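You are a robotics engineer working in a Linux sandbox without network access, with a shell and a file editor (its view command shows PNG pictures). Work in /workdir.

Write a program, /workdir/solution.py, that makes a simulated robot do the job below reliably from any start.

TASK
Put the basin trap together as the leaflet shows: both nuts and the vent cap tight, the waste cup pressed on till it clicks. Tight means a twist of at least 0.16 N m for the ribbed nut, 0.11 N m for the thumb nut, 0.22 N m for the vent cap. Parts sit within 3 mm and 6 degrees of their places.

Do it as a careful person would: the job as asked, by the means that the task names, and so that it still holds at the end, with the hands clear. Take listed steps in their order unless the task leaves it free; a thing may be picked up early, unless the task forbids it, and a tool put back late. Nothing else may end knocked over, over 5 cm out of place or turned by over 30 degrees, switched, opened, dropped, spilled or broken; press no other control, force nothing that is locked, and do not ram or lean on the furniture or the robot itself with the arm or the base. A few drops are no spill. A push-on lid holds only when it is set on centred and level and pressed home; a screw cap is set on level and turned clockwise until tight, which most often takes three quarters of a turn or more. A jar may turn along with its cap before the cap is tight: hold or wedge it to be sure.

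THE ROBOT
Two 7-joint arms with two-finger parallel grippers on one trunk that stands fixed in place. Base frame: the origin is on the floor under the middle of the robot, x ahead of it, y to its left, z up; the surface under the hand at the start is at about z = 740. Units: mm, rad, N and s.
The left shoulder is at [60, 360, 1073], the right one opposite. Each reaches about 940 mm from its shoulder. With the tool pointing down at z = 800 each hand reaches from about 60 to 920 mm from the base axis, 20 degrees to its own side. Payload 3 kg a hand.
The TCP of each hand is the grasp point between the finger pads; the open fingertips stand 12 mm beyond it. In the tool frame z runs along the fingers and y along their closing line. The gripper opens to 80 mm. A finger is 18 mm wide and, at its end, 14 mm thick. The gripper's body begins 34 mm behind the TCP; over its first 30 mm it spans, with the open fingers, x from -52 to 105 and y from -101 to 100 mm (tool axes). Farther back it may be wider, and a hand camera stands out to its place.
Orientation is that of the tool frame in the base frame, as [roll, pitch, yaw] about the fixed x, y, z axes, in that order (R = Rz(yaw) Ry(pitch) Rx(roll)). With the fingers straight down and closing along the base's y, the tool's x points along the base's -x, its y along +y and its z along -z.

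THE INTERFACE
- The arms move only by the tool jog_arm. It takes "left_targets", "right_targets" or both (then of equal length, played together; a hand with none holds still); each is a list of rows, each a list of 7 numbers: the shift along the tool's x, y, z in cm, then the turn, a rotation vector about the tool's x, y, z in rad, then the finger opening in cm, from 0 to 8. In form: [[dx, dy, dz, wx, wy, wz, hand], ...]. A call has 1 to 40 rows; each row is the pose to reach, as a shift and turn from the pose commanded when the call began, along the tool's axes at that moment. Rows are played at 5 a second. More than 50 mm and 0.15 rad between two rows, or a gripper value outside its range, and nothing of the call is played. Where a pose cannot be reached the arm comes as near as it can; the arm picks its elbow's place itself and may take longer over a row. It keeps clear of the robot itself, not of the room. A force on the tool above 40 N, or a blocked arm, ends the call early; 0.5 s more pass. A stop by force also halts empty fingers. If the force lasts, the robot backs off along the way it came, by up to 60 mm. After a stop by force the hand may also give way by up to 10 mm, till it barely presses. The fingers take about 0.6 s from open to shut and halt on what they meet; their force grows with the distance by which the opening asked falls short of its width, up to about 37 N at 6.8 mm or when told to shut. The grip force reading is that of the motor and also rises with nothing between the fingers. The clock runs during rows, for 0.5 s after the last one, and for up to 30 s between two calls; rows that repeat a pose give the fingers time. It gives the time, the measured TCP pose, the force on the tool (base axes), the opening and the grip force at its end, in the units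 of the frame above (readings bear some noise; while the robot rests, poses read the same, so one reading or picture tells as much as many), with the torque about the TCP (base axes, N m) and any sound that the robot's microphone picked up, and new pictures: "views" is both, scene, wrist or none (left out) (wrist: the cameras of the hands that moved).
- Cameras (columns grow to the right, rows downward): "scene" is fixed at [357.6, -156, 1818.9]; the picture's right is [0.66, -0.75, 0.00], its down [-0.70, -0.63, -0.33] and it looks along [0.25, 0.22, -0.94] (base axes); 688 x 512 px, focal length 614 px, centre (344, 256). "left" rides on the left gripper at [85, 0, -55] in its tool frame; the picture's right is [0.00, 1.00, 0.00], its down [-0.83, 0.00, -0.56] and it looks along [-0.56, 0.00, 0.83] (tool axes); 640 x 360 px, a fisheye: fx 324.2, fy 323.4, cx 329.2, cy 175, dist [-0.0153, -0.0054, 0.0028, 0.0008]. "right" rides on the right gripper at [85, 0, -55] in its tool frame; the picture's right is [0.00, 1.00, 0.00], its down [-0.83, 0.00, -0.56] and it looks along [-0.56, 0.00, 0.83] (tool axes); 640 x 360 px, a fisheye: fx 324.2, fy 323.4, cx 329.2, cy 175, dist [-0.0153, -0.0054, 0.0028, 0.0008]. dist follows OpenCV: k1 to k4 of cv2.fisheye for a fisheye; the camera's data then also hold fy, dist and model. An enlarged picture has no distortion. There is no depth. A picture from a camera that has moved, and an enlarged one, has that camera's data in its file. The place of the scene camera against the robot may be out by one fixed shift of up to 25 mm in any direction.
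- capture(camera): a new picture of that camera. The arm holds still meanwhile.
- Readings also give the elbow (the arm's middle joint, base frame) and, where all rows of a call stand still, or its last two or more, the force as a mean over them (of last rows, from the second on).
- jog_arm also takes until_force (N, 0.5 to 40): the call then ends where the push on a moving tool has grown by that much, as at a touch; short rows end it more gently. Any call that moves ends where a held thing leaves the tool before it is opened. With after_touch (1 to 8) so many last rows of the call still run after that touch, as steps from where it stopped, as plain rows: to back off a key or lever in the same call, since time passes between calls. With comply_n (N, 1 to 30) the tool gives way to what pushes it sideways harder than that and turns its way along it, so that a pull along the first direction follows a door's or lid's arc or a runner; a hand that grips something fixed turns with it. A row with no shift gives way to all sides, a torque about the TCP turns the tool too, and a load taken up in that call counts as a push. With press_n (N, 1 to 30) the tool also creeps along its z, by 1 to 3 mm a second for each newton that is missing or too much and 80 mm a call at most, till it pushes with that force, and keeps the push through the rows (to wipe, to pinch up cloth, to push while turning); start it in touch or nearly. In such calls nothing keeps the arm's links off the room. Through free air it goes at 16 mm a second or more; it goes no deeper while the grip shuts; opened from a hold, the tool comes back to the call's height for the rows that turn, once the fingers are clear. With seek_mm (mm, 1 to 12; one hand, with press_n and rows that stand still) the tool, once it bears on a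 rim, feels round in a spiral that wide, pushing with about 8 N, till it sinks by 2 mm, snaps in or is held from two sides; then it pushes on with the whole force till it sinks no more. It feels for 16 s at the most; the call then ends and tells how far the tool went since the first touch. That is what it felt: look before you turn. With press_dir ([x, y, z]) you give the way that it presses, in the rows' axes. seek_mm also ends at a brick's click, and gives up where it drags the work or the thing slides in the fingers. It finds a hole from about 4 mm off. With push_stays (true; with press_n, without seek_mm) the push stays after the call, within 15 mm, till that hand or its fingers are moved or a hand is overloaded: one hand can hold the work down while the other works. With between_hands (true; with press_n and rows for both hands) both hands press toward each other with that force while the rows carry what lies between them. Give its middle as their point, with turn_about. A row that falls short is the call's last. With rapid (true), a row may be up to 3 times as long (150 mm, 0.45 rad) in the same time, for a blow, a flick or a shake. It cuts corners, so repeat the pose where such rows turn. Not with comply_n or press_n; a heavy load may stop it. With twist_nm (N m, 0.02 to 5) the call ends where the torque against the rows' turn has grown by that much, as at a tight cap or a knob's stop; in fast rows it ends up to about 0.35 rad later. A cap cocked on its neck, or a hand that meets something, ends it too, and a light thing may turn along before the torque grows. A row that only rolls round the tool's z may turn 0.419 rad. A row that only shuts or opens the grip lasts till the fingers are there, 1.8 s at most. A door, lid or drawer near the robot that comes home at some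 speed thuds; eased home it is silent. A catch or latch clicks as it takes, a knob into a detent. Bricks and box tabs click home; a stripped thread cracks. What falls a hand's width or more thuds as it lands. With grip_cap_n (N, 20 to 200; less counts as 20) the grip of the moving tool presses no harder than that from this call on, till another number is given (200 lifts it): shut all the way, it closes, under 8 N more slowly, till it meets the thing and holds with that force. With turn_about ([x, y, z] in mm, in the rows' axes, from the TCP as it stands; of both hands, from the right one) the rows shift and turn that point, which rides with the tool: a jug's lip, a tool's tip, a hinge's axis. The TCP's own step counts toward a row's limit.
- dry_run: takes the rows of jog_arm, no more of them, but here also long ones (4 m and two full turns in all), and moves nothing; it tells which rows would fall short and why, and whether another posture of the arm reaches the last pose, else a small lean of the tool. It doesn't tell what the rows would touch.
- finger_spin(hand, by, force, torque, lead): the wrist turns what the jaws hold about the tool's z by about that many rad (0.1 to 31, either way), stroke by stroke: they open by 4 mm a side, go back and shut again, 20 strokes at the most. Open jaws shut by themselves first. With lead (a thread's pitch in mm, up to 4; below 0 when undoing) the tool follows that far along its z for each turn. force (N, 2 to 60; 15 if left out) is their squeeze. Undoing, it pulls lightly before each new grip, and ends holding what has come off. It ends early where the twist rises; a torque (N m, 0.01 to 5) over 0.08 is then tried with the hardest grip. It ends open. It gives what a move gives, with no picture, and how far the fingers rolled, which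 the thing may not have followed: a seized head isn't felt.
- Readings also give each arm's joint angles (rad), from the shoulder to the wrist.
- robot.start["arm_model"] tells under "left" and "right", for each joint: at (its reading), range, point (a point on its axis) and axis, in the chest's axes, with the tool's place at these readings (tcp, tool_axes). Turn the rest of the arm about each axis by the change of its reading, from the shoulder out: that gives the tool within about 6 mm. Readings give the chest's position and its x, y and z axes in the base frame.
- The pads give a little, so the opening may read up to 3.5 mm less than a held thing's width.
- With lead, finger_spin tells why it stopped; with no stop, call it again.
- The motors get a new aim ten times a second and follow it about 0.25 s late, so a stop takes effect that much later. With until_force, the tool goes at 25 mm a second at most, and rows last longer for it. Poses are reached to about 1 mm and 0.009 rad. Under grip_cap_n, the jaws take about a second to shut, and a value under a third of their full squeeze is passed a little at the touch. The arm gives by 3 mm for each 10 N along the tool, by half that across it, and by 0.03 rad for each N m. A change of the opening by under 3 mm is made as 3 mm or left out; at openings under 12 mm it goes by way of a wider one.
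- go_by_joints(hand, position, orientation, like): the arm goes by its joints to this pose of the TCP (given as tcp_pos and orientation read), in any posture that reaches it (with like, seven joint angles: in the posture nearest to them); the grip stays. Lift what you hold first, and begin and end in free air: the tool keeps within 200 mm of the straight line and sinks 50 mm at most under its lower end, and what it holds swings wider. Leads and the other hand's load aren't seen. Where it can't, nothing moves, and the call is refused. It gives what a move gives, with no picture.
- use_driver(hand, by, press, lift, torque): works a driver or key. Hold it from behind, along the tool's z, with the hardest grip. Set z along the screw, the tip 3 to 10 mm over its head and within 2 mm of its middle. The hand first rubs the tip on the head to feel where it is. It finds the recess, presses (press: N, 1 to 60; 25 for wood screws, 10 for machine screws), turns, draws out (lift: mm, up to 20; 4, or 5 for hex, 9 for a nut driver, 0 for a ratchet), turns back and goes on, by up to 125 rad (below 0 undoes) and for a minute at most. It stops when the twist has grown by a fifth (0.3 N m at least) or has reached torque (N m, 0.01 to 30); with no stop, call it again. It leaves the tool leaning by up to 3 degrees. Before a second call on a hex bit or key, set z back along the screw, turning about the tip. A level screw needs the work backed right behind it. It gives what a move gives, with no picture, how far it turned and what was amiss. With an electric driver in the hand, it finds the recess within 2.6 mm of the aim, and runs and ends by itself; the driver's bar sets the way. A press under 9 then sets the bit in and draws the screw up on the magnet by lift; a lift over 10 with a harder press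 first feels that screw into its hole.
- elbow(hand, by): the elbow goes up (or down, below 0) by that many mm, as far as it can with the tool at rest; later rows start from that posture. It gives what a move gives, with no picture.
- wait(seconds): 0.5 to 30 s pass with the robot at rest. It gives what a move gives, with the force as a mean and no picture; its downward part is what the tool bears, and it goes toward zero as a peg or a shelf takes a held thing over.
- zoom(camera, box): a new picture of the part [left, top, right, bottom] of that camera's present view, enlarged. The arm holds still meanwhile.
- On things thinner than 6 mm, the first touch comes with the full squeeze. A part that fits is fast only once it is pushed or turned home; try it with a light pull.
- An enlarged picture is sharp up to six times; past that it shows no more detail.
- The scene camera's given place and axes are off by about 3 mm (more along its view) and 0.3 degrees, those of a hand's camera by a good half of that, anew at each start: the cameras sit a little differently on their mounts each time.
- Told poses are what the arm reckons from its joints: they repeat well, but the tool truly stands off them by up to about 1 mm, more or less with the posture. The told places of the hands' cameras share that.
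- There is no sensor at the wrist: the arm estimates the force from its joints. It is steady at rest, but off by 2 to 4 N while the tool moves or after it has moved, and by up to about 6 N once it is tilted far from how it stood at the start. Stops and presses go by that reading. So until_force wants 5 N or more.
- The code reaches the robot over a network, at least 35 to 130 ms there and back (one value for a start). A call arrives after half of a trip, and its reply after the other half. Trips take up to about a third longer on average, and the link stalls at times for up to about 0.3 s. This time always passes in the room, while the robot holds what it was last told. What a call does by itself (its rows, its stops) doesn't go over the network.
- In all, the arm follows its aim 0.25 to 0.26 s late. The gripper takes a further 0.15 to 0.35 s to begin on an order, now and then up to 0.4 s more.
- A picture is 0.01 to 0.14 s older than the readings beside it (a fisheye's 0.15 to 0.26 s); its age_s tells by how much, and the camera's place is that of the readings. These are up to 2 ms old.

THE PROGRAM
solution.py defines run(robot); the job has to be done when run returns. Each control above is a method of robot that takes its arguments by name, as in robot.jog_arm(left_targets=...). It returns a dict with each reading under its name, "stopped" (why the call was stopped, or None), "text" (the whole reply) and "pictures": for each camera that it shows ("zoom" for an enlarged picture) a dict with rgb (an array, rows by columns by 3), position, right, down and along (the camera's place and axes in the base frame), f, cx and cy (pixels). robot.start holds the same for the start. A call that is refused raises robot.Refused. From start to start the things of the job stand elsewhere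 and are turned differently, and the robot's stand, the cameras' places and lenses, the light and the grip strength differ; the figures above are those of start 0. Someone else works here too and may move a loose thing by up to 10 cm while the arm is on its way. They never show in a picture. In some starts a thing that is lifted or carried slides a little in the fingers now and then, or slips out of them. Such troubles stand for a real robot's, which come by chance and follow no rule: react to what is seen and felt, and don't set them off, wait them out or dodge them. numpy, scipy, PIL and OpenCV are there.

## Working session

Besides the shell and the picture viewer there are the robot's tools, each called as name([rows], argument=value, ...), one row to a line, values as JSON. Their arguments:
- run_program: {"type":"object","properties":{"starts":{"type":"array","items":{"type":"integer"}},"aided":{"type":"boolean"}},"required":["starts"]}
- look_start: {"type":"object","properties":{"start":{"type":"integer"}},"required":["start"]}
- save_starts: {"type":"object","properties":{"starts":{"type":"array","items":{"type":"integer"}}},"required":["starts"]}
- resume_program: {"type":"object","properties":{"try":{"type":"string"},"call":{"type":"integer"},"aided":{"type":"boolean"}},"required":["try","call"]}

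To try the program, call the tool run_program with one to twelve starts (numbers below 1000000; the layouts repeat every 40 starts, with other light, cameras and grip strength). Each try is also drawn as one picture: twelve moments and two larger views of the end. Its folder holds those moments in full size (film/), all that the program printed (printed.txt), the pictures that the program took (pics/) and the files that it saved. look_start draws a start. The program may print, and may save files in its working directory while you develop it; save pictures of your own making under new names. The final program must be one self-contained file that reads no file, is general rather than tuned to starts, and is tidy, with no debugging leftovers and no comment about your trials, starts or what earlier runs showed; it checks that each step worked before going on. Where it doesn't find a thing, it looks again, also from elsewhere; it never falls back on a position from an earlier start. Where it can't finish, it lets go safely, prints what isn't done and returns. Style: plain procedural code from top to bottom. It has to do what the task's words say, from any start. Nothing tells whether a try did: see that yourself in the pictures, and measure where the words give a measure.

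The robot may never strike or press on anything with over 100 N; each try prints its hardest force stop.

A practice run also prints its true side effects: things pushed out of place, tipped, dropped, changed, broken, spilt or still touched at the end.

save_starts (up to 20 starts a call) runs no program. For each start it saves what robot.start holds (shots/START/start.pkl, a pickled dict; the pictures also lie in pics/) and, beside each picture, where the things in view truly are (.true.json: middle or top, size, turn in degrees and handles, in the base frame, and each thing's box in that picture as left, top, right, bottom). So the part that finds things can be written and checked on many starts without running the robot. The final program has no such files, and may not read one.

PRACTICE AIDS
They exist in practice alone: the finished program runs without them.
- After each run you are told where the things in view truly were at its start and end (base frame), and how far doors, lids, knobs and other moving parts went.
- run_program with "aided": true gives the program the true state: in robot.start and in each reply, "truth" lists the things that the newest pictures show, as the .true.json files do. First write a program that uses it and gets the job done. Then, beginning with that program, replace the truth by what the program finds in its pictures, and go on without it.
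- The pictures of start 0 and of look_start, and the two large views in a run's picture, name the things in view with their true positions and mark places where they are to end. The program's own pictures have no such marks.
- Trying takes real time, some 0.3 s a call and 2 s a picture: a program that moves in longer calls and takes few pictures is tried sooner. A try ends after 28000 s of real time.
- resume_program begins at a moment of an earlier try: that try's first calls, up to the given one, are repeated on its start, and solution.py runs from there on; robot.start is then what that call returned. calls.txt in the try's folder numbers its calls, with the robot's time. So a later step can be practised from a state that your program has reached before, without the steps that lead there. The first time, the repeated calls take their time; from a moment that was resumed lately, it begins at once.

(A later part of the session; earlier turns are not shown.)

```bash
cd /workdir; cat src/60_look.py src/65_search.py
```

```text
# ---------------------------------------------------------------- looking over the table

def look_at(robot, spots):
    """Wide views of these spots of the table, each by the hand on its side."""
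    views = []
    for x, y in sorted(spots, key=lambda spot: (spot[1] < 0, spot)):
        hand = 'right' if y < 0 else 'left'
        arm = ARMS[hand]
        offset = np.array([max(x - 50, 340), np.clip(y, -560, 600)]) - arm['shoulder'][:2]
        at = np.r_[arm['shoulder'][:2] + offset * min(1, 700 / np.linalg.norm(offset)), 1100]
        travel(robot, hand, at, tool_axes(0, np.arctan2(x - at[0] + 60, 450) - 0.59), 80)
        picture = robot.capture(camera=hand)['pictures'][hand]
        arm.setdefault('table tint', table_tint(picture['rgb']))
        picture = dict(picture, position=picture['position'] + arm['axes'] @ arm['lens_shift'] + arm['bias'])
        views.append(as_view(picture, arm['at'], arm['axes'], arm['width']))
    return views


def table_spots(rows, columns):
    """Spots of the table, given from the trap."""
    middle = FIXTURES['trap'][0]
    return [(middle[0] + x, middle[1] + y) for x in rows for y in columns]


def stays(views, name, found):
    """Tells whether a part is still at its place: it is found there, or its colour shows there and no other part fits."""
    foot, axis = PARTS[name]
    gaps = {other: np.linalg.norm((found[other][0] - middle_of(name, foot, axis))[:2]) for other in found}
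    if min(gaps.values(), default=99) < 30:
        return gaps.get(name, 99) < 12
    colour = widened(from_above(views, LOOKS[name], TABLE + 18), 6)
    return colour[cells_of(hull_points(name, foot, axis))].mean() > 0.4


def note_parts(views):
    """Brings the places of the loose parts up to date with what these views show. Those that have moved are in doubt."""
    for view in views:
        hide_fixtures(view)
    shown = from_above(views, COLOURS, TABLE) > 0.85
    names = [name for name in STEPS if name not in MOUNTED and (name not in PARTS or shown[cells_of(PARTS[name][0])])]
    found = find_parts(views, names)
    for name in names:
        if name in PARTS and not stays(views, name, found):
            LAST_SEEN[name] = (found.get(name) or PARTS[name])[0]
        if name in found and (name in LAST_SEEN or name not in PARTS):
            PARTS[name] = found[name][:2]


def survey(robot):
    """Finds the trap, the board, the leaflet and the parts."""
    views = []
    for spots in ([(x, y) for x in (550, 770) for y in (-170, 170)],
                  [(x, y) for x in (430, 660, 900) for y in (-330, 0, 330)]):
        views += look_at(robot, spots)
        middle, yaw, fit = find_fixture(views, 'trap', True)
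        if fit > 0.35:
            break
    else:
        raise Trouble('the trap is not to be seen')
    FIXTURES['trap'] = middle, yaw
    distance = np.linalg.norm(GRID - middle[:2], axis=-1)
    for rows, columns in (((-90, 130), (-400, 450)), ((-170, 40, 250), (-300, 0, 300, 560))):
        views += look_at(robot, table_spots(rows, columns))
        FIXTURES['trap'] = find_fixture(views, 'trap', distance < 40)[:2]
        FIXTURES['board'] = find_fixture(views, 'board', distance > 150)[:2]
        FIXTURES['leaflet'] = find_fixture(views, 'leaflet', (GRID[..., 0] > middle[0] + 120) & (distance < 550))[:2]
        PARTS.clear()
        note_parts(views)
        if all(name in PARTS for name in STEPS):
            break
    BARE[:] = from_above(views, ['table'], TABLE) > 0.6
    for name in STEPS:
        if name not in PARTS:
            LAST_SEEN[name] = middle
    PARTS['inlet'], PARTS['vent'] = ((rim, UP) for rim in placed('trap', [(0, 45, 125), (0, -45, 145)]))


def calibrate(robot, hand):
    """Finds how a hand's camera sits on its mount, by looking at one thing from three sides."""
    arm = ARMS[hand]
    for name in sorted(PARTS, key=lambda name: (name in STEPS, np.linalg.norm(PARTS[name][0] - arm['shoulder']))):
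        foot = PARTS[name][0]
        at = foot + UP * (HEIGHT[name] + 55)
        frames = np.array([tool_axes(easy_yaw(hand, at) + yaw) for yaw in (1.7, 0, -1.7)])
        if name in RINGS or ease(hand, np.tile(at, (3, 1)), frames, tool_points(80), heights(PARTS), TABLE).min() < 0:
            continue
        sights = []
        for axes in frames:
            travel(robot, hand, at, axes, 80)
            sights.append((arm['axes'], measure(robot, hand, name, foot, sideways=9, depth=7, above=-10)))
        rows = np.vstack([np.c_[np.eye(2), -axes[:2, :2]] for axes, fit in sights])
        seen = np.array([fit.foot for axes, fit in sights])
        answer = np.linalg.lstsq(rows, seen[:, :2].ravel(), rcond=None)[0]
        if min(fit.share for axes, fit in sights) > 0.7 and np.abs(rows @ answer - seen[:, :2].ravel()).max() < 0.7:
            arm['lens_shift'] = np.r_[answer[2:], seen[:, 2].mean() - foot[2]]
            return
    raise Trouble(f'the {hand} camera could not be set right')


def viewpoints(name, foot, axis=UP):
    """The easiest pose of each hand over a place from which it sees a part there, the easier one first."""
    at, field = middle_of(name, foot, axis), heights(PARTS)
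    at[2] = max(hull_points(name, foot, axis)[:, 2].max() + 45, widened(field, 30)[cells_of(at)] - 15)
    poses = [easiest(poses_over(hand, at, tool_points(80), field, TABLE, -20)) for hand in ARMS]
    return {pose.hand: pose for pose in sorted(filter(None, poses), key=lambda pose: -pose.ease)}


def measure_necks(robot):
    """Measures the necks with each hand that gets over them, and makes the hands agree on where they are."""
    measured = []
    for hand, arm in ARMS.items():
        for neck in sorted(('inlet', 'vent'), key=lambda neck: neck not in measured):
            pose = viewpoints(neck, PARTS[neck][0]).get(hand)
            if not pose or (neck in measured and arm['bias'].any()):
                continue
            travel(robot, hand, pose.at, pose.axes, 80)
            fit = measure(robot, hand, neck, PARTS[neck][0], sideways=9, depth=2)
            if fit.share < 0.7:
                raise Trouble(f'the {TITLE[neck]} is not where it seemed to be')
            off = (fit.foot - PARTS[neck][0]) * [1, 1, 0]
            if neck in measured:
                arm.update(bias=-off, at=arm['at'] - off, aim=arm['aim'] - off)
            else:
                PARTS[neck] = PARTS[neck][0] + off, UP
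                measured.append(neck)
    if len(measured) < 2:
        raise Trouble('the trap is out of reach')
    middle, across = (PARTS['inlet'][0] + PARTS['vent'][0]) / 2, PARTS['inlet'][0] - PARTS['vent'][0]
    FIXTURES['trap'] = np.r_[middle[:2], TABLE], np.arctan2(-across[0], across[1])


# ---------------------------------------------------------------- looking for a part that has gone astray

def forget(name):
    """Notes that a part isn't where it was thought to be, and gives the trouble to raise."""
    foot, axis = PARTS.pop(name)
    LAST_SEEN[name] = middle_of(name, foot, axis)
    return Trouble(f'the {TITLE[name]} is not where it should be')


def look_alikes(name, fit, eye):
    """The two poses of a ring that show much the same outline from one place."""
    middle = middle_of(name, fit.foot, fit.axis)
    sight = unit(eye - middle)
    return [(middle - axis * HEIGHT[name] / 2, axis) for axis in (fit.axis, 2 * sight * (sight @ fit.axis) - fit.axis)]


def examine(robot, hand, name, guesses):
    """The fit that a close picture bears out best, starting from these guesses at a part's foot and axis; None if none."""
    picture = close_up(robot, hand, np.vstack([hull_points(name, *guess) for guess in guesses]), 12)
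    fits = [fit_part(picture, name, foot, axis, 8, 5, tilt, -99, stack_under(name, foot))
            for foot, axis in guesses for tilt in ((0, 0.3) if level(axis) else (0.3,))]
    if name in RINGS and not on_neck(name, guesses[0][0]):
        fits += [fit_part(picture, name, foot, axis, 5, 12, 0.2, -99, stack_under(name, foot))
                 for foot, axis in look_alikes(name, max(fits, key=lambda fit: fit.support), picture['position'])]
    for fit in sorted(fits, key=lambda fit: -fit.support):
        if (fit.share > 0.72 and hull_points(name, fit.foot, fit.axis)[:, 2].min() > TABLE - 5
                and colour_share(picture, ARMS[hand]['table tint'], name, fit) > 0.35):
            return fit


def found(name, fit):
    foot, axis = fit.foot, fit.axis
    if name in RINGS and axis[2] < 0:
        foot, axis = foot + axis * HEIGHT[name], -axis
    PARTS[name] = foot, axis
    LAST_SEEN.pop(name)


def find_on_neck(robot, name):
    """Looks for a part on its neck, from where it belongs up to where it may have caught."""
    step = STEPS[name]
    rim = PARTS[step.neck][0]
    guesses = [(rim + UP * z, UP) for z in np.arange(step.home, max(step.set_on, step.home) + 12, 8)]
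    if name in RINGS:
        tilt, off, low = (0.15, 10, 0) if name == 'gasket' else (0.45, 1, 5)
        for towards in np.radians(np.arange(0, 360, 45)):
            guesses.append((rim + UP * (step.set_on - low) + off * leaning(np.pi / 2, towards), leaning(tilt, towards)))
    for pose in viewpoints(name, rim + UP * step.set_on).values():
        travel(robot, pose.hand, pose.at, pose.axes, 80)
        fit = examine(robot, pose.hand, name, guesses)
        if fit:
            return fit


def best_view(name, foot, axis):
    """The pose from which a hand sees most of a loose part, from as near as may be; None if no hand gets over it."""
    points, field, poses = hull_points(name, foot, axis), heights(PARTS), []
    for hand in ARMS:
        for rise in (45, 85, 125, 165):
            at = np.r_[middle_of(name, foot, axis)[:2], points[:, 2].max() + rise]
            for pose in (pose for pose in poses_over(hand, at, tool_points(80), field, TABLE, -20) if pose.ease >= 0):
                share = share_in_view(hand, pose.at[None], pose.axes[None], points, field)[0]
                poses.append(pose._replace(ease=pose.ease + 30 * share + (165 - rise) / 10))
    return easiest(poses)


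def find_on_table(robot, name, spots):
    """Looks for a part, standing or fallen, in wide views of these spots, and then closely where it seems to be."""
    views = look_at(robot, spots)
    note_parts(views)
    PARTS.pop(name, None)
    for poses in likely_poses(views, name)[:3]:
        guesses = [(foot, axis) for k, (foot, axis, fit) in enumerate(poses) if k < 3 or level(axis)]
        guesses += [(laid(name, middle_of(name, foot, axis), -axis), -axis) for foot, axis in guesses if not level(axis)]
        pose = best_view(name, *guesses[0])
        if pose:
            travel(robot, pose.hand, pose.at, pose.axes, 80)
            fit = examine(robot, pose.hand, name, guesses)
            if fit:
                rests = laid(name, middle_of(name, fit.foot, fit.axis), fit.axis)
                return fit._replace(foot=rests) if abs(rests[2] - fit.foot[2]) < 3 else fit


def search(robot, name):
    """Looks for a part where it was last seen, then all over the table, each time from other places."""
    x, y = place = LAST_SEEN[name][:2]
    shift = CHANCE.uniform(-70, 70, 2)
    PARTS.pop(name, None)
    at_neck = np.linalg.norm(place - PARTS[STEPS[name].neck][0][:2]) < 60 and all(n in MOUNTED for n in steps_before(name))
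    fit = (at_neck and find_on_neck(robot, name)
           or find_on_table(robot, name, [(x - 70, y - 70), (x - 70, y + 70), (x + 110, y)])
           or find_on_table(robot, name, table_spots(shift[0] + [-120, 110], shift[1] + [-500, -170, 170, 500])))
    if not fit:
        raise Trouble(f'the {TITLE[name]} is not to be seen')
    found(name, fit)
```

```bash
cd /workdir; cat src/70_take.py
```

```text
# ---------------------------------------------------------------- taking and putting down

LEANS = np.linspace(-1.5, 0.8, 24)


def wall_span(name):
    """From where to where, as radii, a pair of flat pads holds a ring's wall."""
    return np.sqrt(BORE[name] ** 2 - 64), RADIUS[name]


def grip_width(name, axis, closing):
    """How wide a part, or a ring's wall, is between pads that close along this line."""
    if name in RINGS or upright(name, axis):
        return GRIP[name][1]
    skew = abs(axis @ closing)
    square = np.sqrt(1.0001 - skew ** 2)
    return min(2 * RADIUS[name] * square + HEIGHT[name] * skew, (2 * RADIUS[name] + 24 * skew) / square)


def open_for(name, axis=UP, closing=None):
    """How far the jaws stand open to go round a part or a ring's wall."""
    if name in RINGS:
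        return np.ptp(wall_span(name)) + (9 if upright(name, axis) else 14)
    return min(grip_width(name, axis, closing) + (15 if upright(name, axis) else 22), 80)


def on_neck(name, foot):
    rim = PARTS[STEPS[name].neck][0]
    return np.linalg.norm((foot - rim)[:2]) < 25 and foot[2] > rim[2] - 45


def neck_and_parts(name):
    """The neck of a part and all parts that go on it."""
    return [STEPS[name].neck] + [other for other in STEPS if STEPS[other].neck == STEPS[name].neck]


def grip_place(name, foot, axis, axes, aside=0.0, lift=0.0, high=True):
    """Where the tool holds a part when it has these axes.

    A tilted ring is taken at its higher or its lower side, and deeper if it stands on its edge;
    where it has caught on a neck, the fingertips stay over that."""
    pointing, closing, stands, caught = axes[:, 2], axes[:, 1], upright(name, axis), on_neck(name, foot)
    up = axis if stands and name not in RINGS else UP
    lowest = FINGERTIP * -(pointing @ up) + 9 * np.linalg.norm(np.cross(pointing, up))
    if name in RINGS:
        side = closing if (stands or closing[:2] @ axis[:2] < 0) == high else -closing
        foot = foot + unit(side - axis * (side @ axis)) * np.mean(wall_span(name)) + 5 * side * (not (high or stands))
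    if stands:
        shift = aside * axes[:, 0] - 4 * pointing
        return foot + axis * GRIP[name][0] + up * (lowest + lift - shift @ up) + shift
    if name in RINGS:
        at = foot - pointing * (GRIP[name][0] + FINGERTIP - 3 * on_edge(name, axis)) + aside * axes[:, 0]
        return at + UP * caught * max(PARTS[STEPS[name].neck][0][2] + STEPS[name].set_on + 2.5 + lowest - at[2], 0)
    at, z = foot + axis * WAIST[name] - 3 * pointing + aside * axes[:, 0], hull_points(name, foot, axis)[:, 2]
    return np.r_[at[:2], max(at[2], z.min() + 1.5 + lift + lowest, z.max() - 30)]


def surroundings(name, foot, axis, parts):
    """The heights of what may be in the way of a grip on a part, and the level that it lies on.

    Low things that the part leans on are made a little smaller, since the fingers have to come close to them."""
    if on_neck(name, foot):
        field = heights(parts, neck_and_parts(name))
        return np.where(field < PARTS[STEPS[name].neck][0][2] + 1, np.float32(TABLE), field), TABLE
    field = heights(parts, [name])
    if name in RINGS or upright(name, axis):
        under_it = (np.linalg.norm(GRID - foot[:2], axis=-1) < RADIUS[name] + 3) & (field < TABLE + 18)
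        field = np.where(under_it, np.maximum(-widened(-field, 12) - 4, TABLE), field)
    lowest = hull_points(name, foot, axis)[:, 2].min()
    return field, ground(foot) if lowest > ground(foot) - 3 else lowest


def grips(hand, name, foot, axis, parts, leans, shift=(0, 0), skew=0.0, high=True):
    """The choices of gripping a part that lies among these other parts: so many mm aside and higher than is best;
    from all round, or so far askew of the way in which the part is tilted."""
    yaws, stands = easy_yaw(hand, foot) + np.linspace(-2.5, 2.5, 51 if len(leans) == 1 else 31), upright(name, axis)
    all_round = stands or not on_its_side(axis) or (name in RINGS and not (on_neck(name, foot) or skew))
    if not all_round:
        yaws = np.arctan2(axis[1], axis[0]) + np.array([0, np.pi]) + (skew or np.pi / 2 * (name in RINGS))
    frames = np.array([tool_axes(yaw, lean) for lean in leans for yaw in yaws])
    if grip_width(name, axis, frames[0][:, 1]) > 70:
        return []
    if name in RINGS and all_round and high and not stands:
        frames = np.vstack([swing(UP, unit(axis * share + UP * (1 - share))) @ frames for share in np.linspace(0, 1, 5)])
    elif name not in RINGS and stands:
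        frames = swing(UP, axis) @ frames
    ats = np.array([grip_place(name, foot, axis, axes, *shift, high) for axes in frames])
    field, floor = surroundings(name, foot, axis, parts)
    merits = ease(hand, ats, frames, tool_points(open_for(name, axis, frames[0][:, 1]) + 4), field, floor)
    merits -= 6 * (1 - share_in_view(hand, ats + UP * 30, frames, hull_points(name, foot, axis)[::7], field))
    merits -= abs(shift[0]) / 2 + min(shift[1] / 2, 3)
    merits -= 15 * (1 + frames[..., 2] @ axis) if name in RINGS else 4 * np.abs(frames[:, 2, 0])
    for at, closing in MISSED:
        merits -= 5 * (np.linalg.norm(ats - at, axis=1) < 15) * (np.abs(frames[..., 1] @ closing) > 0.8)
    fits = ((hull_points(name, foot, axis) - ats[:, None]) @ frames)[..., 2].min(1) > 2.5 - PALM
    if on_edge(name, axis):
        fits &= np.abs(frames[..., 1] @ axis) < 0.8
    return [Pose(hand, *choice) for choice in zip(ats[fits], frames[fits], merits[fits])]


def any_grips(name, parts):
    """All grips that the hands can get on a part when the parts lie as given; the easiest come last."""
    (foot, axis), few = parts[name], (-0.6, -0.4, -0.2, 0, 0.2, 0.4)
    if on_neck(name, foot):
        ways = [([0], (0, 0))]
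    elif name in RINGS:
        ways = [(few + (-0.8, 0.6, 0.8), (0, 0), 0, high) for high in (True, False)]
        ways += [(LEANS, (aside, 0), skew) for aside in (-6, 0, 6) for skew in (-0.02, 0.02) if tilt_of(axis) > 0.5]
    elif upright(name, axis):
        ways = [(LEANS, (0, 0)), *[(few + (-0.1, 0.1), (aside, 4)) for aside in (-6, -3, 0, 3, 6)]]
    else:
        tall = np.ptp(hull_points(name, foot, axis)[:, 2]) > 30
        ways = [(LEANS, (0, 0)), ([0], (-6, 0)), ([0], (6, 0))] + [([0], (0, 12))] * int(tall)
        ways += [(few, (0, 0), skew) for skew in np.radians(range(-75, 91, 15)) if skew and on_its_side(axis)]
    choices = [grip for hand in ARMS for way in ways for grip in grips(hand, name, foot, axis, parts, *way)]
    return sorted((grip for grip in choices if grip.ease >= 0), key=lambda grip: grip.ease)


def over_neck(hand, name, parts, side=1):
    """The choices of holding a part where it is set on. A ring is held at this side of it, tipped at first and then level.

    An arm is stretched to its last few millimetres only where the other one would be, too."""
    rim, field = PARTS[STEPS[name].neck][0], heights(parts, neck_and_parts(name))
    at = rim + UP * (STEPS[name].set_on + GRIP[name][0] + FINGERTIP + 8 * (name in RINGS))
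    spare = min(max(within_reach(each, at, tool_axes(0))[1] for each in ARMS) - 6, 7)
    if name not in RINGS:
        return poses_over(hand, at, tool_points(open_for(name)), field, rim[2], spare)
    aside = side * np.mean(wall_span(name))
    poses = poses_over(hand, at, tool_points(40), field, rim[2], spare, aside)
    frames = np.array([pose.axes for pose in poses]) @ turn([-side * HOOK[name], 0, 0])
    tipped = ease(hand, at + aside * frames[..., 1], frames, tool_points(40), field, rim[2], spare)
    return [pose._replace(ease=min(pose.ease, other)) for pose, other in zip(poses, tipped)]


def straight_grip(name, foot, axis, parts):
    """The easiest grip from straight above by a hand that also gets to the part's neck, if the part can be set on so."""
    options = []
    for hand in ARMS:
        there = easiest(over_neck(hand, name, parts))
        if there and (upright(name, axis) or name in RINGS):
            options += [grip._replace(ease=min(grip.ease, there.ease) + 0.3 * max(grip.ease, there.ease))
                        for grip in grips(hand, name, foot, axis, parts, [0])
                        if grip.ease >= 0 and grip.axes[:, 2] @ axis < -0.92]
    return easiest(options)


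def hold_of(name, foot, axis, at, axes):
    """How a part would sit in the tool, and its rims as they lie when it is taken. The pads mostly turn a ring square."""
    holds = {'name': name, 'foot': (foot - at) @ axes, 'axis': axis @ axes, 'width': grip_width(name, axis, axes[:, 1]),
             'as taken': (hull_points(name, foot, axis) - at) @ axes}
    if name in RINGS and not upright(name, axis):
        holds['foot'] = np.array([0, np.copysign(np.mean(wall_span(name)), holds['foot'][1]), FINGERTIP + GRIP[name][0]])
        holds['axis'] = unit(holds['axis'] * [1, 0, 1] - 0.05 * UP)
    return holds


def aim_at(robot, name, grip):
    """Looks at a part from over a grip, and gives the grip as it suits the part's true place."""
    foot, axis = PARTS[name]
    fit = measure(robot, grip.hand, name, foot, axis, sideways=9, depth=4.5, tilt=0 if level(axis) else 0.2, above=-99)
    if fit.share < 0.62:
        raise forget(name)
    yaw = turn(UP * (np.arctan2(*fit.axis[1::-1]) - np.arctan2(*axis[1::-1])) * on_its_side(axis))
    middle, eye = middle_of(name, foot, axis), hand_camera(grip.hand)['position']
    sight = middle_of(name, fit.foot, fit.axis) - eye
    seen = eye + sight * (middle[2] - eye[2]) / sight[2]
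    PARTS[name] = seen + yaw @ (foot - middle), yaw @ axis
    return grip._replace(at=seen + yaw @ (grip.at - middle), axes=yaw @ grip.axes)


def take(robot, name, grip):
    """Grips a part and lifts it. The hand comes from above, but along its fingers into a ring that stands on its edge."""
    hand, arm, axis = grip.hand, ARMS[grip.hand], PARTS[name][1]
    over = max(hull_points(name, *PARTS[name])[:, 2].max() + FINGERTIP + 18 - grip.at[2], 25)
    opening, back = open_for(name, axis, grip.axes[:, 1]), -grip.axes[:, 2] if on_edge(name, axis) else UP
    aside = 15 * back * [1, 1, 0]
    travel(robot, hand, grip.at + aside + UP * over, grip.axes, opening)
    _, at, axes, _ = aim_at(robot, name, grip)
    move(robot, hand, at + aside + UP * (over - 12), axes, rest=1)
    if on_edge(name, axis):
        move(robot, hand, at + 15 * back, axes, step=5, until_force=6)
    if name in RINGS:
        stopped = move(robot, hand, at - 5 * back, axes, step=4, until_force=5)
        touched = (arm['at'] - at) @ back + GRIP[name][0] if stopped else 0
        at = at + back * touched
        clear = touched < 3.5 and not move(robot, hand, at, axes, rest=2)
    else:
        move(robot, hand, at, axes, step=5, rest=2, until_force=8)
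        clear = arm['at'][2] < at[2] + 2.5
    if clear:
        move(robot, hand, at, axes, 0, rest=4, grip_cap_n=20 if name in RINGS else 200)
    gripped = abs(arm['width'] - GRIP[name][1]) < 2.6 if name in RINGS or upright(name, axis) else arm['width'] > 4
    if not (clear and gripped):
        move(robot, hand, opening=opening, rest=3)
        move(robot, hand, at + UP * over, axes, step=8)
        MISSED.append((at, axes[:, 1]))
        raise forget(name)
    arm['holds'] = dict(hold_of(name, *PARTS.pop(name), arm['at'], arm['axes']), width=arm['width'])
    if move(robot, hand, at + UP * 25, axes, step=8, until_force=15 if on_neck(name, at) else None):
        LAST_SEEN[name] = at
        let_go(robot, hand, over)
        raise Trouble(f'the {TITLE[name]} is stuck')


def check_load(robot, hand):
    """Measures how a part sits in the fingers."""
    arm, holds = ARMS[hand], ARMS[hand]['holds']
    for reach, tilt in ((3, 0.12), (10, 0.5)):
        fit = measure(robot, hand, holds['name'], *load_pose(hand), sideways=reach, depth=reach, tilt=tilt)
        if fit.share > 0.65:
            holds.update(foot=(fit.foot - arm['at']) @ arm['axes'], axis=fit.axis @ arm['axes'])
            return
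    raise Trouble(f"the {TITLE[holds['name']]} is not to be made out in the fingers")


def loosen(robot, hand):
    """Opens the jaws by only as much as frees a thin ring, and rubs it off the inner finger, where it may cling.

    On a neck the hand goes from side to side for that, on the table down."""
    arm = ARMS[hand]
    at, axes, foot = arm['aim'], arm['axes'], load_pose(hand)[0]
    name, arm['holds'] = arm['holds']['name'], None
    move(robot, hand, at, axes, GRIP[name][1] + 3.6, rest=6)
    if on_neck(name, foot):
        follow(robot, hand, [(at + axes[:, 0] * 1.3 * side, axes) for side in (1, 1, -1, -1, 1, 1, -1, -1, 0)])
    else:
        move(robot, hand, at - UP * 6, axes, step=2, until_force=6)


def let_go(robot, hand, rise):
    """Opens the jaws a little and draws the hand up by so many mm. A finger inside the gasket keeps off the cup's stud."""
    arm, holds = ARMS[hand], ARMS[hand]['holds']
    at, axes, name = arm['at'], arm['axes'], holds and holds['name']
    if HOOK.get(name):
        loosen(robot, hand)
    arm['holds'] = None
    move(robot, hand, at, axes, RELEASE.get(name, arm['width'] + 13), rest=6)
    if name == 'gasket':
        at = at - axes[:, 1] * np.sign(holds['foot'][1])
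        move(robot, hand, at, axes)
    move(robot, hand, at + UP * rise, axes, step=8)


def room_on_table(field):
    """For each cell, how far it is to the table's edge or to anything that stands on it."""
    table = cv2.morphologyEx(BARE.astype(np.uint8), cv2.MORPH_CLOSE, np.ones((25, 25), np.uint8)) > 0
    free = table & (field <= TABLE)
    return cv2.distanceTransform(np.pad(free, 1).astype(np.uint8), cv2.DIST_L2, 3)[1:-1, 1:-1] * CELL


def free_spots(name, near):
    """Places on the bare table with room for a part and the fingers round it; the nearest and handiest come first."""
    room_round = room_on_table(heights(PARTS, [name]))[::10, ::10]
    wide = room_round > RADIUS[name] + 40
    spots, rim = GRID[::10, ::10][wide], PARTS[STEPS[name].neck][0]
    cost = (np.linalg.norm(spots - near[:2], axis=1) + 2 * np.linalg.norm(spots - rim[:2] + [150, 0], axis=1)
            - 3 * np.minimum(room_round[wide], 110))
    return [np.r_[spot, TABLE] for spot in spots[np.argsort(cost)]]


def landing(holds, lean):
    """For a held part that is put down at this lean: the height of the tool over the table, and how badly it turns out."""
    name, axes = holds['name'], tool_axes(0, lean)
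    part = (hull_points(name, holds['foot'], holds['axis']) @ axes[2]).min()
    height = max(-part, FINGERTIP * np.cos(lean) + 9 * abs(np.sin(lean)) + 1, 6 - (HAND @ axes[2]).min())
    tilt = round(np.degrees(tilt_of(axes @ holds['axis'])))
    rests = RESTS[name][np.clip([tilt, tilt - 8, tilt + 8], 0, 180)]
    return height, 30 * rests.max() + 12 * abs(np.radians(tilt) - rests[0]) + 1.5 * (height + part) + abs(lean)


def stand(hand, holds, spot, lean):
    """The best pose at this lean in which a hand puts a part on a spot.

    A part that stays on its side is laid with its top toward the robot, where the hand can lean furthest over it."""
    frames = np.array([tool_axes(easy_yaw(hand, spot) + yaw, lean) for yaw in np.linspace(-2.4, 2.4, 17)])
    ats = spot + UP * landing(holds, lean)[0] - frames @ middle_of(holds['name'], holds['foot'], holds['axis']) * [1, 1, 0]
    merits = ease(hand, ats + UP, frames, tool_points(holds['width'] + 15, holds), heights(PARTS, [holds['name']]), TABLE)
    merits += (merits >= 0) * 8 * (1 - (frames @ holds['axis'])[:, 0])
    return easiest(Pose(hand, *choice) for choice in zip(ats, frames, merits))


def put_down(robot, down):
    """Puts the part that a hand holds on the table."""
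    arm, name = ARMS[down.hand], ARMS[down.hand]['holds']['name']
    travel(robot, down.hand, down.at + UP * 20, down.axes)
    move(robot, down.hand, down.at - UP * 5, down.axes, step=4, until_force=6)
    foot, axis = load_pose(down.hand)
    let_go(robot, down.hand, max(hull_points(name, foot, axis)[:, 2].max() + 30 - arm['at'][2], 25))
    PARTS[name] = np.r_[foot[:2], TABLE], UP
    if tilt_of(axis) > 0.3:
        LAST_SEEN[name] = middle_of(name, foot, axis)


def way_to_shove(name, parts):
    """A pose behind a fallen part's end, and the stroke from there that slides it to where it can be gripped; or None."""
    (foot, axis), field = parts[name], heights(parts, [name])
    middle, yaw, half = middle_of(name, foot, axis), np.arctan2(axis[1], axis[0]), HEIGHT[name] / 2
    frames = np.array([tool_axes(yaw + side * np.pi / 2, lean) for side in (-1, 1) for lean in np.arange(-3, 4) / 5] * 3)
    under = np.r_[middle[:2], TABLE + 3] + UP * (FINGERTIP * -frames[:, 2, 2:] + 9 * np.abs(frames[:, 2, :1]))
    under += np.repeat([0, -0.7, 0.7], 14)[:, None] * RADIUS[name] * leaning(np.pi / 2, yaw + np.pi / 2)
    for length in range(40, 281, 40) if on_its_side(axis) and name not in RINGS else ():
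        for way in (leaning(np.pi / 2, yaw), -leaning(np.pi / 2, yaw)):
            ats, steps = under - way * (half + 32), np.arange(0, length + 1, 20)[:, None] * way
            there = (grip for hand in ARMS for grip in grips(hand, name, foot + way * (length - 25), axis, parts, LEANS))
            if room_on_table(field)[cells_of(middle + half * way + steps)].min() > 5 and easiest(there):
                merits = {hand: np.min([ease(hand, ats + step, frames, tool_points(0), field, TABLE) for step in steps], 0)
                          for hand in ARMS}
                pose = easiest(Pose(hand, *choice) for hand in ARMS for choice in zip(ats, frames, merits[hand]))
                if pose:
                    return pose, steps[-1]


def shove(robot, name):
    """Slides a fallen part lengthwise with the back of a finger. Tells whether a way to do so was found."""
    way = way_to_shove(name, PARTS)
    if way:
        (hand, at, axes, _), stroke = way
        travel(robot, hand, at + UP * 20, axes, 0)
        if not move(robot, hand, at, axes, step=5, until_force=8):
            move(robot, hand, at + stroke, axes, step=4, until_force=10)
        PARTS[name] = PARTS[name][0] + (ARMS[hand]['at'] - at) * [1, 1, 0], PARTS[name][1]
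        LAST_SEEN[name] = middle_of(name, *PARTS[name])
        move(robot, hand, ARMS[hand]['at'] + 10 * (UP - unit(stroke)), axes, step=5)
    return bool(way)


def push_leaflet(robot, place):
    """Makes room at a place just before the leaflet: slides the nearer end of it back a little, but only once."""
    middle, yaw = FIXTURES['leaflet']
    x, y, _ = (place - middle) @ turn(UP * yaw)
    if 'leaflet' in PUSHED or x < -230 or abs(y) > 280:
        return False
    ways = [(placed('leaflet', [-118, np.copysign(end, y), 40]), tool_axes(yaw + skew, lean))
            for end in (190, 170) for skew in (-0.5, 0, 0.5) for lean in (0.2, 0.35, 0.5)]
    (ats, frames), push, poses = (np.array(column) for column in zip(*ways)), turn(UP * yaw) @ [78, 0, 0], []
    for hand in ARMS:
        before = ease(hand, ats, frames, tool_points(0), heights(PARTS), TABLE)
        after = ease(hand, ats + push, frames, tool_points(0), heights(PARTS, ['leaflet']), TABLE)
        poses += [Pose(hand, *choice) for choice in zip(ats, frames, np.minimum(before, after))]
    pose = easiest(poses)
    if not pose:
        return False
    travel(robot, pose.hand, pose.at, pose.axes, 0)
    PUSHED.append('leaflet')
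    move(robot, pose.hand, pose.at + push, pose.axes, step=4, until_force=12)
    move(robot, pose.hand, pose.at, pose.axes, step=10)
    views = look_at(robot, placed('leaflet', [(-96, -170, 0), (-96, 170, 0)])[:, :2].tolist())
    FIXTURES['leaflet'] = find_fixture(views, 'leaflet', np.linalg.norm(GRID - middle[:2], axis=-1) < 60)[:2]
    return True


def ways_to_bring(name):
    """Grips on a part, each with a lean at which to put it down, and what that costs; the cheapest come first."""
    best = {(grip.hand, *np.round(PARTS[name][1] @ grip.axes, 2)): grip for grip in any_grips(name, PARTS)}
    ways = []
    for grip in best.values():
        holds = hold_of(name, *PARTS[name], grip.at, grip.axes)
        askew = abs(holds['axis'][1])
        leans = LEANS if askew < 0.1 else [-np.arcsin(grip.axes[2, 0])]
        for cost, lean in sorted((landing(holds, lean)[1], lean) for lean in leans)[:2]:
            ways.append((cost + 8 * askew - grip.ease / 2, grip, holds, lean))
    return sorted(ways, key=lambda way: way[0])


def cost_of_next_round(name, spot, axis):
    """How badly the next round turns out at best, for a part that is let go on this spot with this axis."""
    axis = leaning(RESTS[name][round(np.degrees(tilt_of(axis)))], np.arctan2(axis[1], axis[0]))
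    if name in RINGS or not on_its_side(axis):
        return 0
    foot = laid(name, spot, axis)
    choices = [grip for hand in ARMS for grip in grips(hand, name, foot, axis, PARTS, LEANS[::2]) if grip.ease >= 0]
    holds = [hold_of(name, foot, axis, grip.at, grip.axes) for grip in choices]
    return min((landing(hold, lean)[1] for hold in holds for lean in LEANS[::3]), default=80)


def bring(robot, name, later):
    """Puts a part more upright if it has fallen, and on a spot where it can be taken from straight above,
    also once the parts stand as in later. Tells whether a way to do so was found."""
    ways, plans = ways_to_bring(name), []
    handy = (spot for spot in free_spots(name, PARTS[name][0])[:60] if straight_grip(name, spot, UP, later))
    spots = [spot for _, spot in zip(range(8), handy)] if ways else []
    for cost, grip, holds, lean in ways[:60]:
        for k, spot in enumerate(spots):
            down = stand(grip.hand, holds, spot, lean)
            if down:
                more = cost_of_next_round(name, spot, down.axes @ holds['axis'])
                plans.append((cost + k - down.ease / 2 + more / 2, grip, spot, lean, down))
        if len(plans) > (0 if upright(name, PARTS[name][1]) else 60):
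            break
    if plans:
        cost, grip, spot, lean, down = min(plans, key=lambda plan: plan[0])
        take(robot, name, grip)
        put_down(robot, stand(grip.hand, ARMS[grip.hand]['holds'], spot, lean) or down)
    return bool(plans)


def make_room(robot, name):
    """Moves a part that no hand can grip, or else a neighbour that is in the way, or the leaflet. Tells whether it did."""
    middle, rest = middle_of(name, *PARTS[name]), dict(PARTS)
    if shove(robot, name):
        return True
    gaps = {other: np.linalg.norm(PARTS[other][0] - middle) for other in STEPS
            if other in PARTS and other not in (name, *MOUNTED)}
    for other in sorted((other for other in gaps if gaps[other] < 140 + HEIGHT[name]), key=gaps.get):
        del rest[other]
        if (any_grips(name, rest) or way_to_shove(name, rest)) and bring(robot, other, PARTS):
            return True
    return push_leaflet(robot, middle)


def get_at(robot, name, later):
    """The grip on a part from straight above that is open once the parts stand as in later.

    A part that has fallen or stands badly is first put right."""
    for _ in range(7):
        if name in LAST_SEEN:
            search(robot, name)
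        grip = straight_grip(name, *PARTS[name], {**PARTS, **later})
        if grip:
            return grip
        if not (bring(robot, name, {**PARTS, **later}) or make_room(robot, name)):
            LAST_SEEN[name] = middle_of(name, *PARTS[name])
            break
    raise Trouble(f'no hand gets at the {TITLE[name]}')


def clear_away(robot):
    """Puts whatever a hand still holds on the table."""
    for hand, arm in ARMS.items():
        if arm['holds']:
            lean = min(LEANS, key=lambda lean: landing(arm['holds'], lean)[1])
            downs = (stand(hand, arm['holds'], spot, lean) for spot in free_spots(arm['holds']['name'], arm['at'])[:60])
            down = next(filter(None, downs), None)
            if not down:
                raise Trouble(f"there is no room to put the {TITLE[arm['holds']['name']]} down")
            put_down(robot, down)
```

```bash
cd /workdir; cat src/80_mount.py
```

```text
# ---------------------------------------------------------------- putting together

def home_of(name):
    return PARTS[STEPS[name].neck][0] + UP * STEPS[name].home


def sits(name):
    """Tells whether a part is on its neck as far as the hand brings it. The gasket need only lie round the stud."""
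    (foot, axis), step = PARTS[name], STEPS[name]
    off, tilt = foot - PARTS[step.neck][0], tilt_of(axis)
    if name == 'gasket':
        return np.hypot(*off[:2]) < BORE[name]
    low = off[2] + RADIUS[name] * np.sin(tilt) < step.set_on + 3
    return np.hypot(*off[:2]) < 4.5 and (tilt < 0.3 or name in RINGS) and low


def set_on(robot, hand, name):
    """Lowers the part that a hand holds onto its neck, as far as it goes without force, and lets go of it."""
    arm, step, hook = ARMS[hand], STEPS[name], HOOK.get(name, 0)
    rim, guide = PARTS[step.neck][0], PARTS[step.guide][0]
    aim = np.r_[guide[:2], rim[2] + step.clear]
    axes = max(over_neck(hand, name, PARTS, -np.sign(arm['holds']['foot'][1])), key=lambda pose: pose.ease).axes
    far = unit(axes @ arm['holds']['foot'] * [1, 1, 0]) * (hook > 0)
    wanted = unit(UP + far * hook)
    axes = swing(axes @ arm['holds']['axis'], wanted) @ axes
    travel(robot, hand, aim + UP * 40 - axes @ arm['holds']['foot'], axes)
    for nudge in ((0, 0, 0), (0, 0, 0), (1.2, 0, 0), (-1.2, 0, 0), (0, 1.2, 0), (0, -1.2, 0)):
        check_load(robot, hand)
        if angle_between(load_pose(hand)[1], wanted) > 0.04:
            axes = swing(load_pose(hand)[1], wanted) @ arm['axes']
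            if tilt_of(-axes[:, 2]) > 0.35:
                raise Trouble(f'the {TITLE[name]} has tipped in the fingers')
            move(robot, hand, aim + UP * 40 - axes @ arm['holds']['foot'], axes, rest=3)
        fit = measure(robot, hand, step.guide, guide, depth=0.3, above=HEIGHT[step.guide] - 25)
        if fit.share > 0.65:
            aim[:2] = fit.foot[:2]
        at = aim + axes @ (nudge - arm['holds']['foot'])
        move(robot, hand, at + UP * (3 + 20 * hook) + 2 * far, axes, step=10, rest=2)
        if hook:
            move(robot, hand, at + UP * 0.3 + 2 * far, axes, step=2, rest=1)
            move(robot, hand, at + UP * 0.3 - 0.5 * far, axes, rest=1)
        move(robot, hand, at + UP * (step.set_on - step.clear - 2) - 0.5 * far, axes, step=4, until_force=6)
        if load_pose(hand)[0][2] < rim[2] + step.set_on + 1.8:
            break
        move(robot, hand, at + UP * 40, axes, step=10, rest=3)
    else:
        raise Trouble(f'the {TITLE[name]} does not go on')
    if hook:
        back, tip = swing(wanted, unit(UP + far * hook / 4)), arm['at'] + axes[:, 2] * FINGERTIP + 3 * far
        move(robot, hand, tip + back @ (arm['at'] - tip) - UP * 0.5, back @ axes, rest=1)
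    if name in ('nut', 'cap'):
        spin(robot, hand, name, 3, lead=THREADS[name][1])
    let_go(robot, hand, 35)
    PARTS[name] = np.r_[aim[:2], rim[2] + step.set_on], UP


def press_down(robot, hand, name, yaw, opening, face, force):
    """Presses with both fingertips on a part's face, which lies so far over its foot."""
    step = STEPS[name]
    at = np.r_[PARTS[step.guide][0][:2], home_of(name)[2] + face + FINGERTIP]
    over, axes = at + UP * (step.clear - step.home + HEIGHT[name] - face + 8), tool_axes(easy_yaw(hand, at) + yaw)
    travel(robot, hand, over, axes)
    move(robot, hand, over, axes, opening, rest=4)
    move(robot, hand, at - UP * (1 + 0.6 * force), axes, step=3, until_force=force)
    move(robot, hand, over, axes, step=10)


def centre_gasket(robot, hand):
    """Closes the jaws round the cup's flange from two directions, which brings the gasket to the middle.

    If it hangs far over the flange, it is first taken lightly by its outside and lifted there."""
    foot, axis = PARTS['gasket']
    at = np.r_[PARTS['cup'][0][:2], home_of('gasket')[2] + FINGERTIP - 2]
    off = (middle_of('gasket', foot, axis) - at) * [1, 1, 0]
    yaw = (np.arctan2(off[1], off[0]) - easy_yaw(hand, at) + np.pi / 2) % np.pi - np.pi / 2
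    axes, aside = tool_axes(easy_yaw(hand, at) + yaw), at + 4.5 * unit(off)
    travel(robot, hand, aside + off + UP * 45, axes, 80)
    if np.linalg.norm(off) > 7 and not move(robot, hand, aside + off, axes, step=5, rest=2, until_force=6):
        move(robot, hand, opening=2 * RADIUS['gasket'] - 4, rest=6, grip_cap_n=20)
        if not move(robot, hand, aside + UP * 12, axes, step=6, rest=1, until_force=8):
            move(robot, hand, aside + UP * 4, axes, step=2, until_force=6)
        move(robot, hand, opening=80, rest=5)
    for frame in (axes, turn(-UP * np.copysign(np.pi / 2, yaw)) @ axes):
        if not move(robot, hand, at, frame, step=5, rest=1, until_force=8):
            move(robot, hand, at, frame, 2 * RADIUS['gasket'] + 1, rest=7)
            move(robot, hand, at, frame, 80, rest=4)
    move(robot, hand, ARMS[hand]['at'] + UP * 45, step=10)


def settle_ring(robot, hand, name):
    """Pushes down a ring that has jammed on its neck: from two directions, both slanting to the way it is tilted."""
    foot, axis = PARTS[name]
    first = (np.arctan2(axis[1], axis[0]) + np.pi / 4 - easy_yaw(hand, foot)) % (np.pi / 2)
    if name == 'gasket':
        centre_gasket(robot, hand)
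    for yaw in (first - np.pi / 2, first):
        press_down(robot, hand, name, yaw, 2 * BORE[name] + 2, HEIGHT[name], 6)


def nearest_view(name):
    """The pose over a part's place for the hand that is nearer to it, of those that get there."""
    home = home_of(name)
    poses = viewpoints(name, home).values()
    if not poses:
        raise Trouble(f'no hand gets over the place of the {TITLE[name]}')
    return min(poses, key=lambda pose: np.linalg.norm(ARMS[pose.hand]['at'] - home))


def in_place(robot, name):
    """Tells whether a part sits where it belongs, and if so notes it as mounted."""
    home, (hand, at, axes, _) = home_of(name), nearest_view(name)
    travel(robot, hand, at, axes, 80)
    picture = close_up(robot, hand, hull_points(name, home, UP, HEIGHT[name] - 35), 8)
    fits = [fit_part(picture, name, home, UP, 5, 5, tilt, HEIGHT[name] - 35, stack_under(name, home)) for tilt in (0, 0.15)]
    fit = max(fits, key=lambda fit: fit.support)
    top = home + UP * HEIGHT[name]
    sight = unit(fit.foot + fit.axis * HEIGHT[name] - picture['position'])
    seen = picture['position'] + sight * (top[2] - picture['position'][2]) / sight[2]
    found = fit.share > 0.62 and fit.support > 0 and colour_share(picture, ARMS[hand]['table tint'], name, fit) > 0.3
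    good = found and np.linalg.norm(seen - top) < 2.6 and abs(fit.foot[2] - home[2]) < 4 and tilt_of(fit.axis) < 0.07
    if good:
        PARTS[name] = seen - UP * HEIGHT[name], UP
        MOUNTED.append(name)
    return good


def spin(robot, hand, name, by, **lead):
    """Turns a part clockwise by so many rad, or till the twist is well over what counts as tight. Tells whether it is."""
    reply = note(robot.finger_spin(hand=hand, by=by, force=25, torque=THREADS[name][0], **lead))
    ARMS[hand].update(holds=None, opening=max(ARMS[hand]['width'], open_for(name)))
    unwind(robot, hand)
    return 'twist' in (reply['stopped'] or '')


def screw_tight(robot, hand, name):
    """Screws down a part that sits on its thread. The pipe keeps the palm from following the ribbed nut down.

    A stretched arm feels touches that aren't there, so it has three goes at getting down."""
    arm, foot = ARMS[hand], PARTS[name][0]
    axes = tool_axes(easy_yaw(hand, foot))
    at = grip_place(name, foot, UP, axes) - UP * 8 * (name == 'nut')
    over = np.r_[at[:2], PARTS[STEPS[name].neck][0][2] + max(STEPS[name].clear + 8, STEPS[name].set_on + HEIGHT[name]) + 22]
    travel(robot, hand, over, axes, open_for(name))
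    if not all(move(robot, hand, at + UP * 9, axes, step=4, until_force=6) for _ in range(3)):
        move(robot, hand, at, axes, step=1.5, rest=2, until_force=5)
    move(robot, hand, opening=0, rest=4, grip_cap_n=200)
    lead = {} if name == 'nut' else {'lead': THREADS[name][1]}
    tight = abs(arm['width'] - GRIP[name][1]) < 3 and any(spin(robot, hand, name, 20, **lead) for _ in range(9))
    move(robot, hand, opening=max(arm['width'], open_for(name)), rest=3)
    move(robot, hand, over, step=10)
    if not tight:
        raise forget(name)


def side_holds(hand, other):
    """Ways for a hand to come at the waste cup from the side while the other one works over it: path, axes and joints.

    They are sought from postures picked at random, so another call may find more."""
    cup = PARTS['cup'][0] + UP * 17.5
    frames = np.repeat([tool_axes(yaw, lean) for lean in (1.5, 1.3) for yaw in np.radians(np.arange(-120, 25, 6))], 40, 0)
    low, high = ARMS[hand]['model']['range'].T
    joints = CHANCE.uniform(low + 0.3, high - 0.3, (len(frames), 7))
    over = cup[None] + UP * 55, tool_axes(easy_yaw(other, cup))[None]
    working = arm_points(other, elbow_up(other, *over)[0], np.zeros((0, 3)))[0, ::20] + UP * 30
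    field, merit, path = heights(PARTS, neck_and_parts('cup')), 0.7 + frames[:, 2, 2], []
    for back, up in ((2, 0), (70, 0), (70, 90), (70, 180), (70, 250)):
        ats = cup - back * frames[..., 2] + UP * up
        joints, leeway = solve_joints(hand, ats, frames, joints)
        kept = room(arm_points(hand, joints, tool_points(60)), field, TABLE)
        merit = np.minimum(merit, np.minimum(leeway, 0.1 + kept / 20 - (kept < 3)))
        if not path:
            links = chain(hand, joints)[0]
            links = links[:, 3:4] + np.linspace(0, 1, 5)[:, None] * (links[:, 4:5] - links[:, 3:4])
            merit = np.minimum(merit, np.linalg.norm(links[:, :, None] - working, axis=3).min((1, 2)) / 150 - 0.8)
            merit = np.minimum(merit, links[:, 0, 1] * np.sign(ARMS[hand]['shoulder'][1]) / 300 - 0.4)
        good = merit > 0.1
        frames, joints, merit, path = frames[good], joints[good], merit[good], [each[good] for each in path + [ats]]
        if not good.any():
            return []
    near = np.linalg.norm(joints - ARMS[hand]['joints'], axis=1)
    return [([ats[k] for ats in path], frames[k], joints[k]) for k in np.argsort(0.03 * near - merit)[:6]]


def share_out_hands():
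    """The hand that is to turn the thumb nut, the one that is to hold the waste cup, and some ways for it to do so."""
    for hand, holder in (('right', 'left'), ('left', 'right')):
        ways = []
        for _ in range(10 if easiest(over_neck(hand, 'thumb', PARTS)) else 0):
            ways += side_holds(holder, hand)
            if len(ways) > 3:
                break
        if ways:
            return hand, holder, ways
    raise Trouble('the waste cup can not be held')


def hold_cup(robot, hand, ways):
    """Takes the waste cup from the side, so that it can't turn."""
    arm = ARMS[hand]
    for path, axes, joints in ways:
        if go_by_joints(robot, hand, path[-1], axes, joints):
            break
    else:
        raise Trouble(f'the {hand} hand finds no way to the waste cup')
    arm['steadies'] = path, axes
    stopped = move(robot, hand, path[1], axes, 62, step=20, rest=2)
    stopped = stopped or move(robot, hand, path[0], axes, step=5, rest=2, until_force=8)
    if np.linalg.norm(arm['at'] - path[0]) > 3:
        raise Trouble(f'the {hand} hand does not get at the waste cup ({stopped or "out of reach"})')
    move(robot, hand, path[0], axes, 0, rest=5, grip_cap_n=200)
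    if abs(arm['width'] - 40) > 3:
        raise Trouble(f'the {hand} hand has no hold on the waste cup')


def leave_cup(robot, hand):
    arm = ARMS[hand]
    path, axes = arm.pop('steadies')
    move(robot, hand, opening=62, rest=5)
    move(robot, hand, np.r_[path[1][:2], max(arm['at'][2], path[1][2])], axes, step=10)
    move(robot, hand, path[-1], axes, step=20)
    if not go_home(robot, hand):
        raise Trouble(f'the {hand} hand finds no way back')


def screw_thumb_nut(robot):
    """The cup and its pipe turn freely, so one hand holds the cup while the other turns the nut."""
    hand, holder, ways = share_out_hands()
    for each in ARMS:
        park(robot, each)
    try:
        hold_cup(robot, holder, ways)
        screw_tight(robot, hand, 'thumb')
    finally:
        park(robot, hand)
        if 'steadies' in ARMS[holder]:
            leave_cup(robot, holder)


def finish(robot, name):
    """Screws or presses home a part that sits on its neck, if it needs that. Tells whether it is then in its place."""
    hand = nearest_view(name).hand
    if name == 'thumb':
        screw_thumb_nut(robot)
    elif name in THREADS:
        screw_tight(robot, hand, name)
    elif name == 'cup':
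        for force in (30, 36, 40):
            if not CLICKS:
                press_down(robot, hand, name, 0, 43.5, 39.2, force)
    return (name != 'cup' or CLICKS) and in_place(robot, name)


def mount(robot, name):
    """Does one step of the leaflet, or what is left of it."""
    if name in LAST_SEEN:
        search(robot, name)
    if sits(name):
        if name in RINGS:
            settle_ring(robot, nearest_view(name).hand, name)
        if finish(robot, name):
            return
        LAST_SEEN[name] = PARTS[name][0]
    grip = get_at(robot, name, {})
    take(robot, name, grip)
    CLICKS.clear()
    set_on(robot, grip.hand, name)
    if not finish(robot, name):
        raise forget(name)


def make_handy(robot, name):
    """Moves a part that could not be taken from straight above once those before it are mounted."""
    get_at(robot, name, {other: (home_of(other), UP) for other in steps_before(name)})


def persist(robot, tries, job, *args):
    """Does a job with empty hands, trying again after a trouble. Tells whether it got done."""
    for _ in range(tries):
        try:
            clear_away(robot)
            job(robot, *args)
            return True
        except (Trouble, robot.Refused) as trouble:
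            print(f'Trouble: {trouble}.')
    return False


def run(robot):
    read_start(robot)
    if (persist(robot, 3, survey) and all(persist(robot, 3, calibrate, hand) for hand in ARMS)
            and persist(robot, 3, measure_necks)):
        for name in STEPS:
            if name not in LAST_SEEN:
                persist(robot, 3, make_handy, name)
        for name in STEPS:
            if not persist(robot, 8, mount, name):
                break
    for hand in ARMS:
        persist(robot, 2, park, hand)
    left = [TITLE[name] for name in STEPS if name not in MOUNTED]
    print('Not mounted: ' + ', '.join(left) if left else 'The trap is put together.')
```

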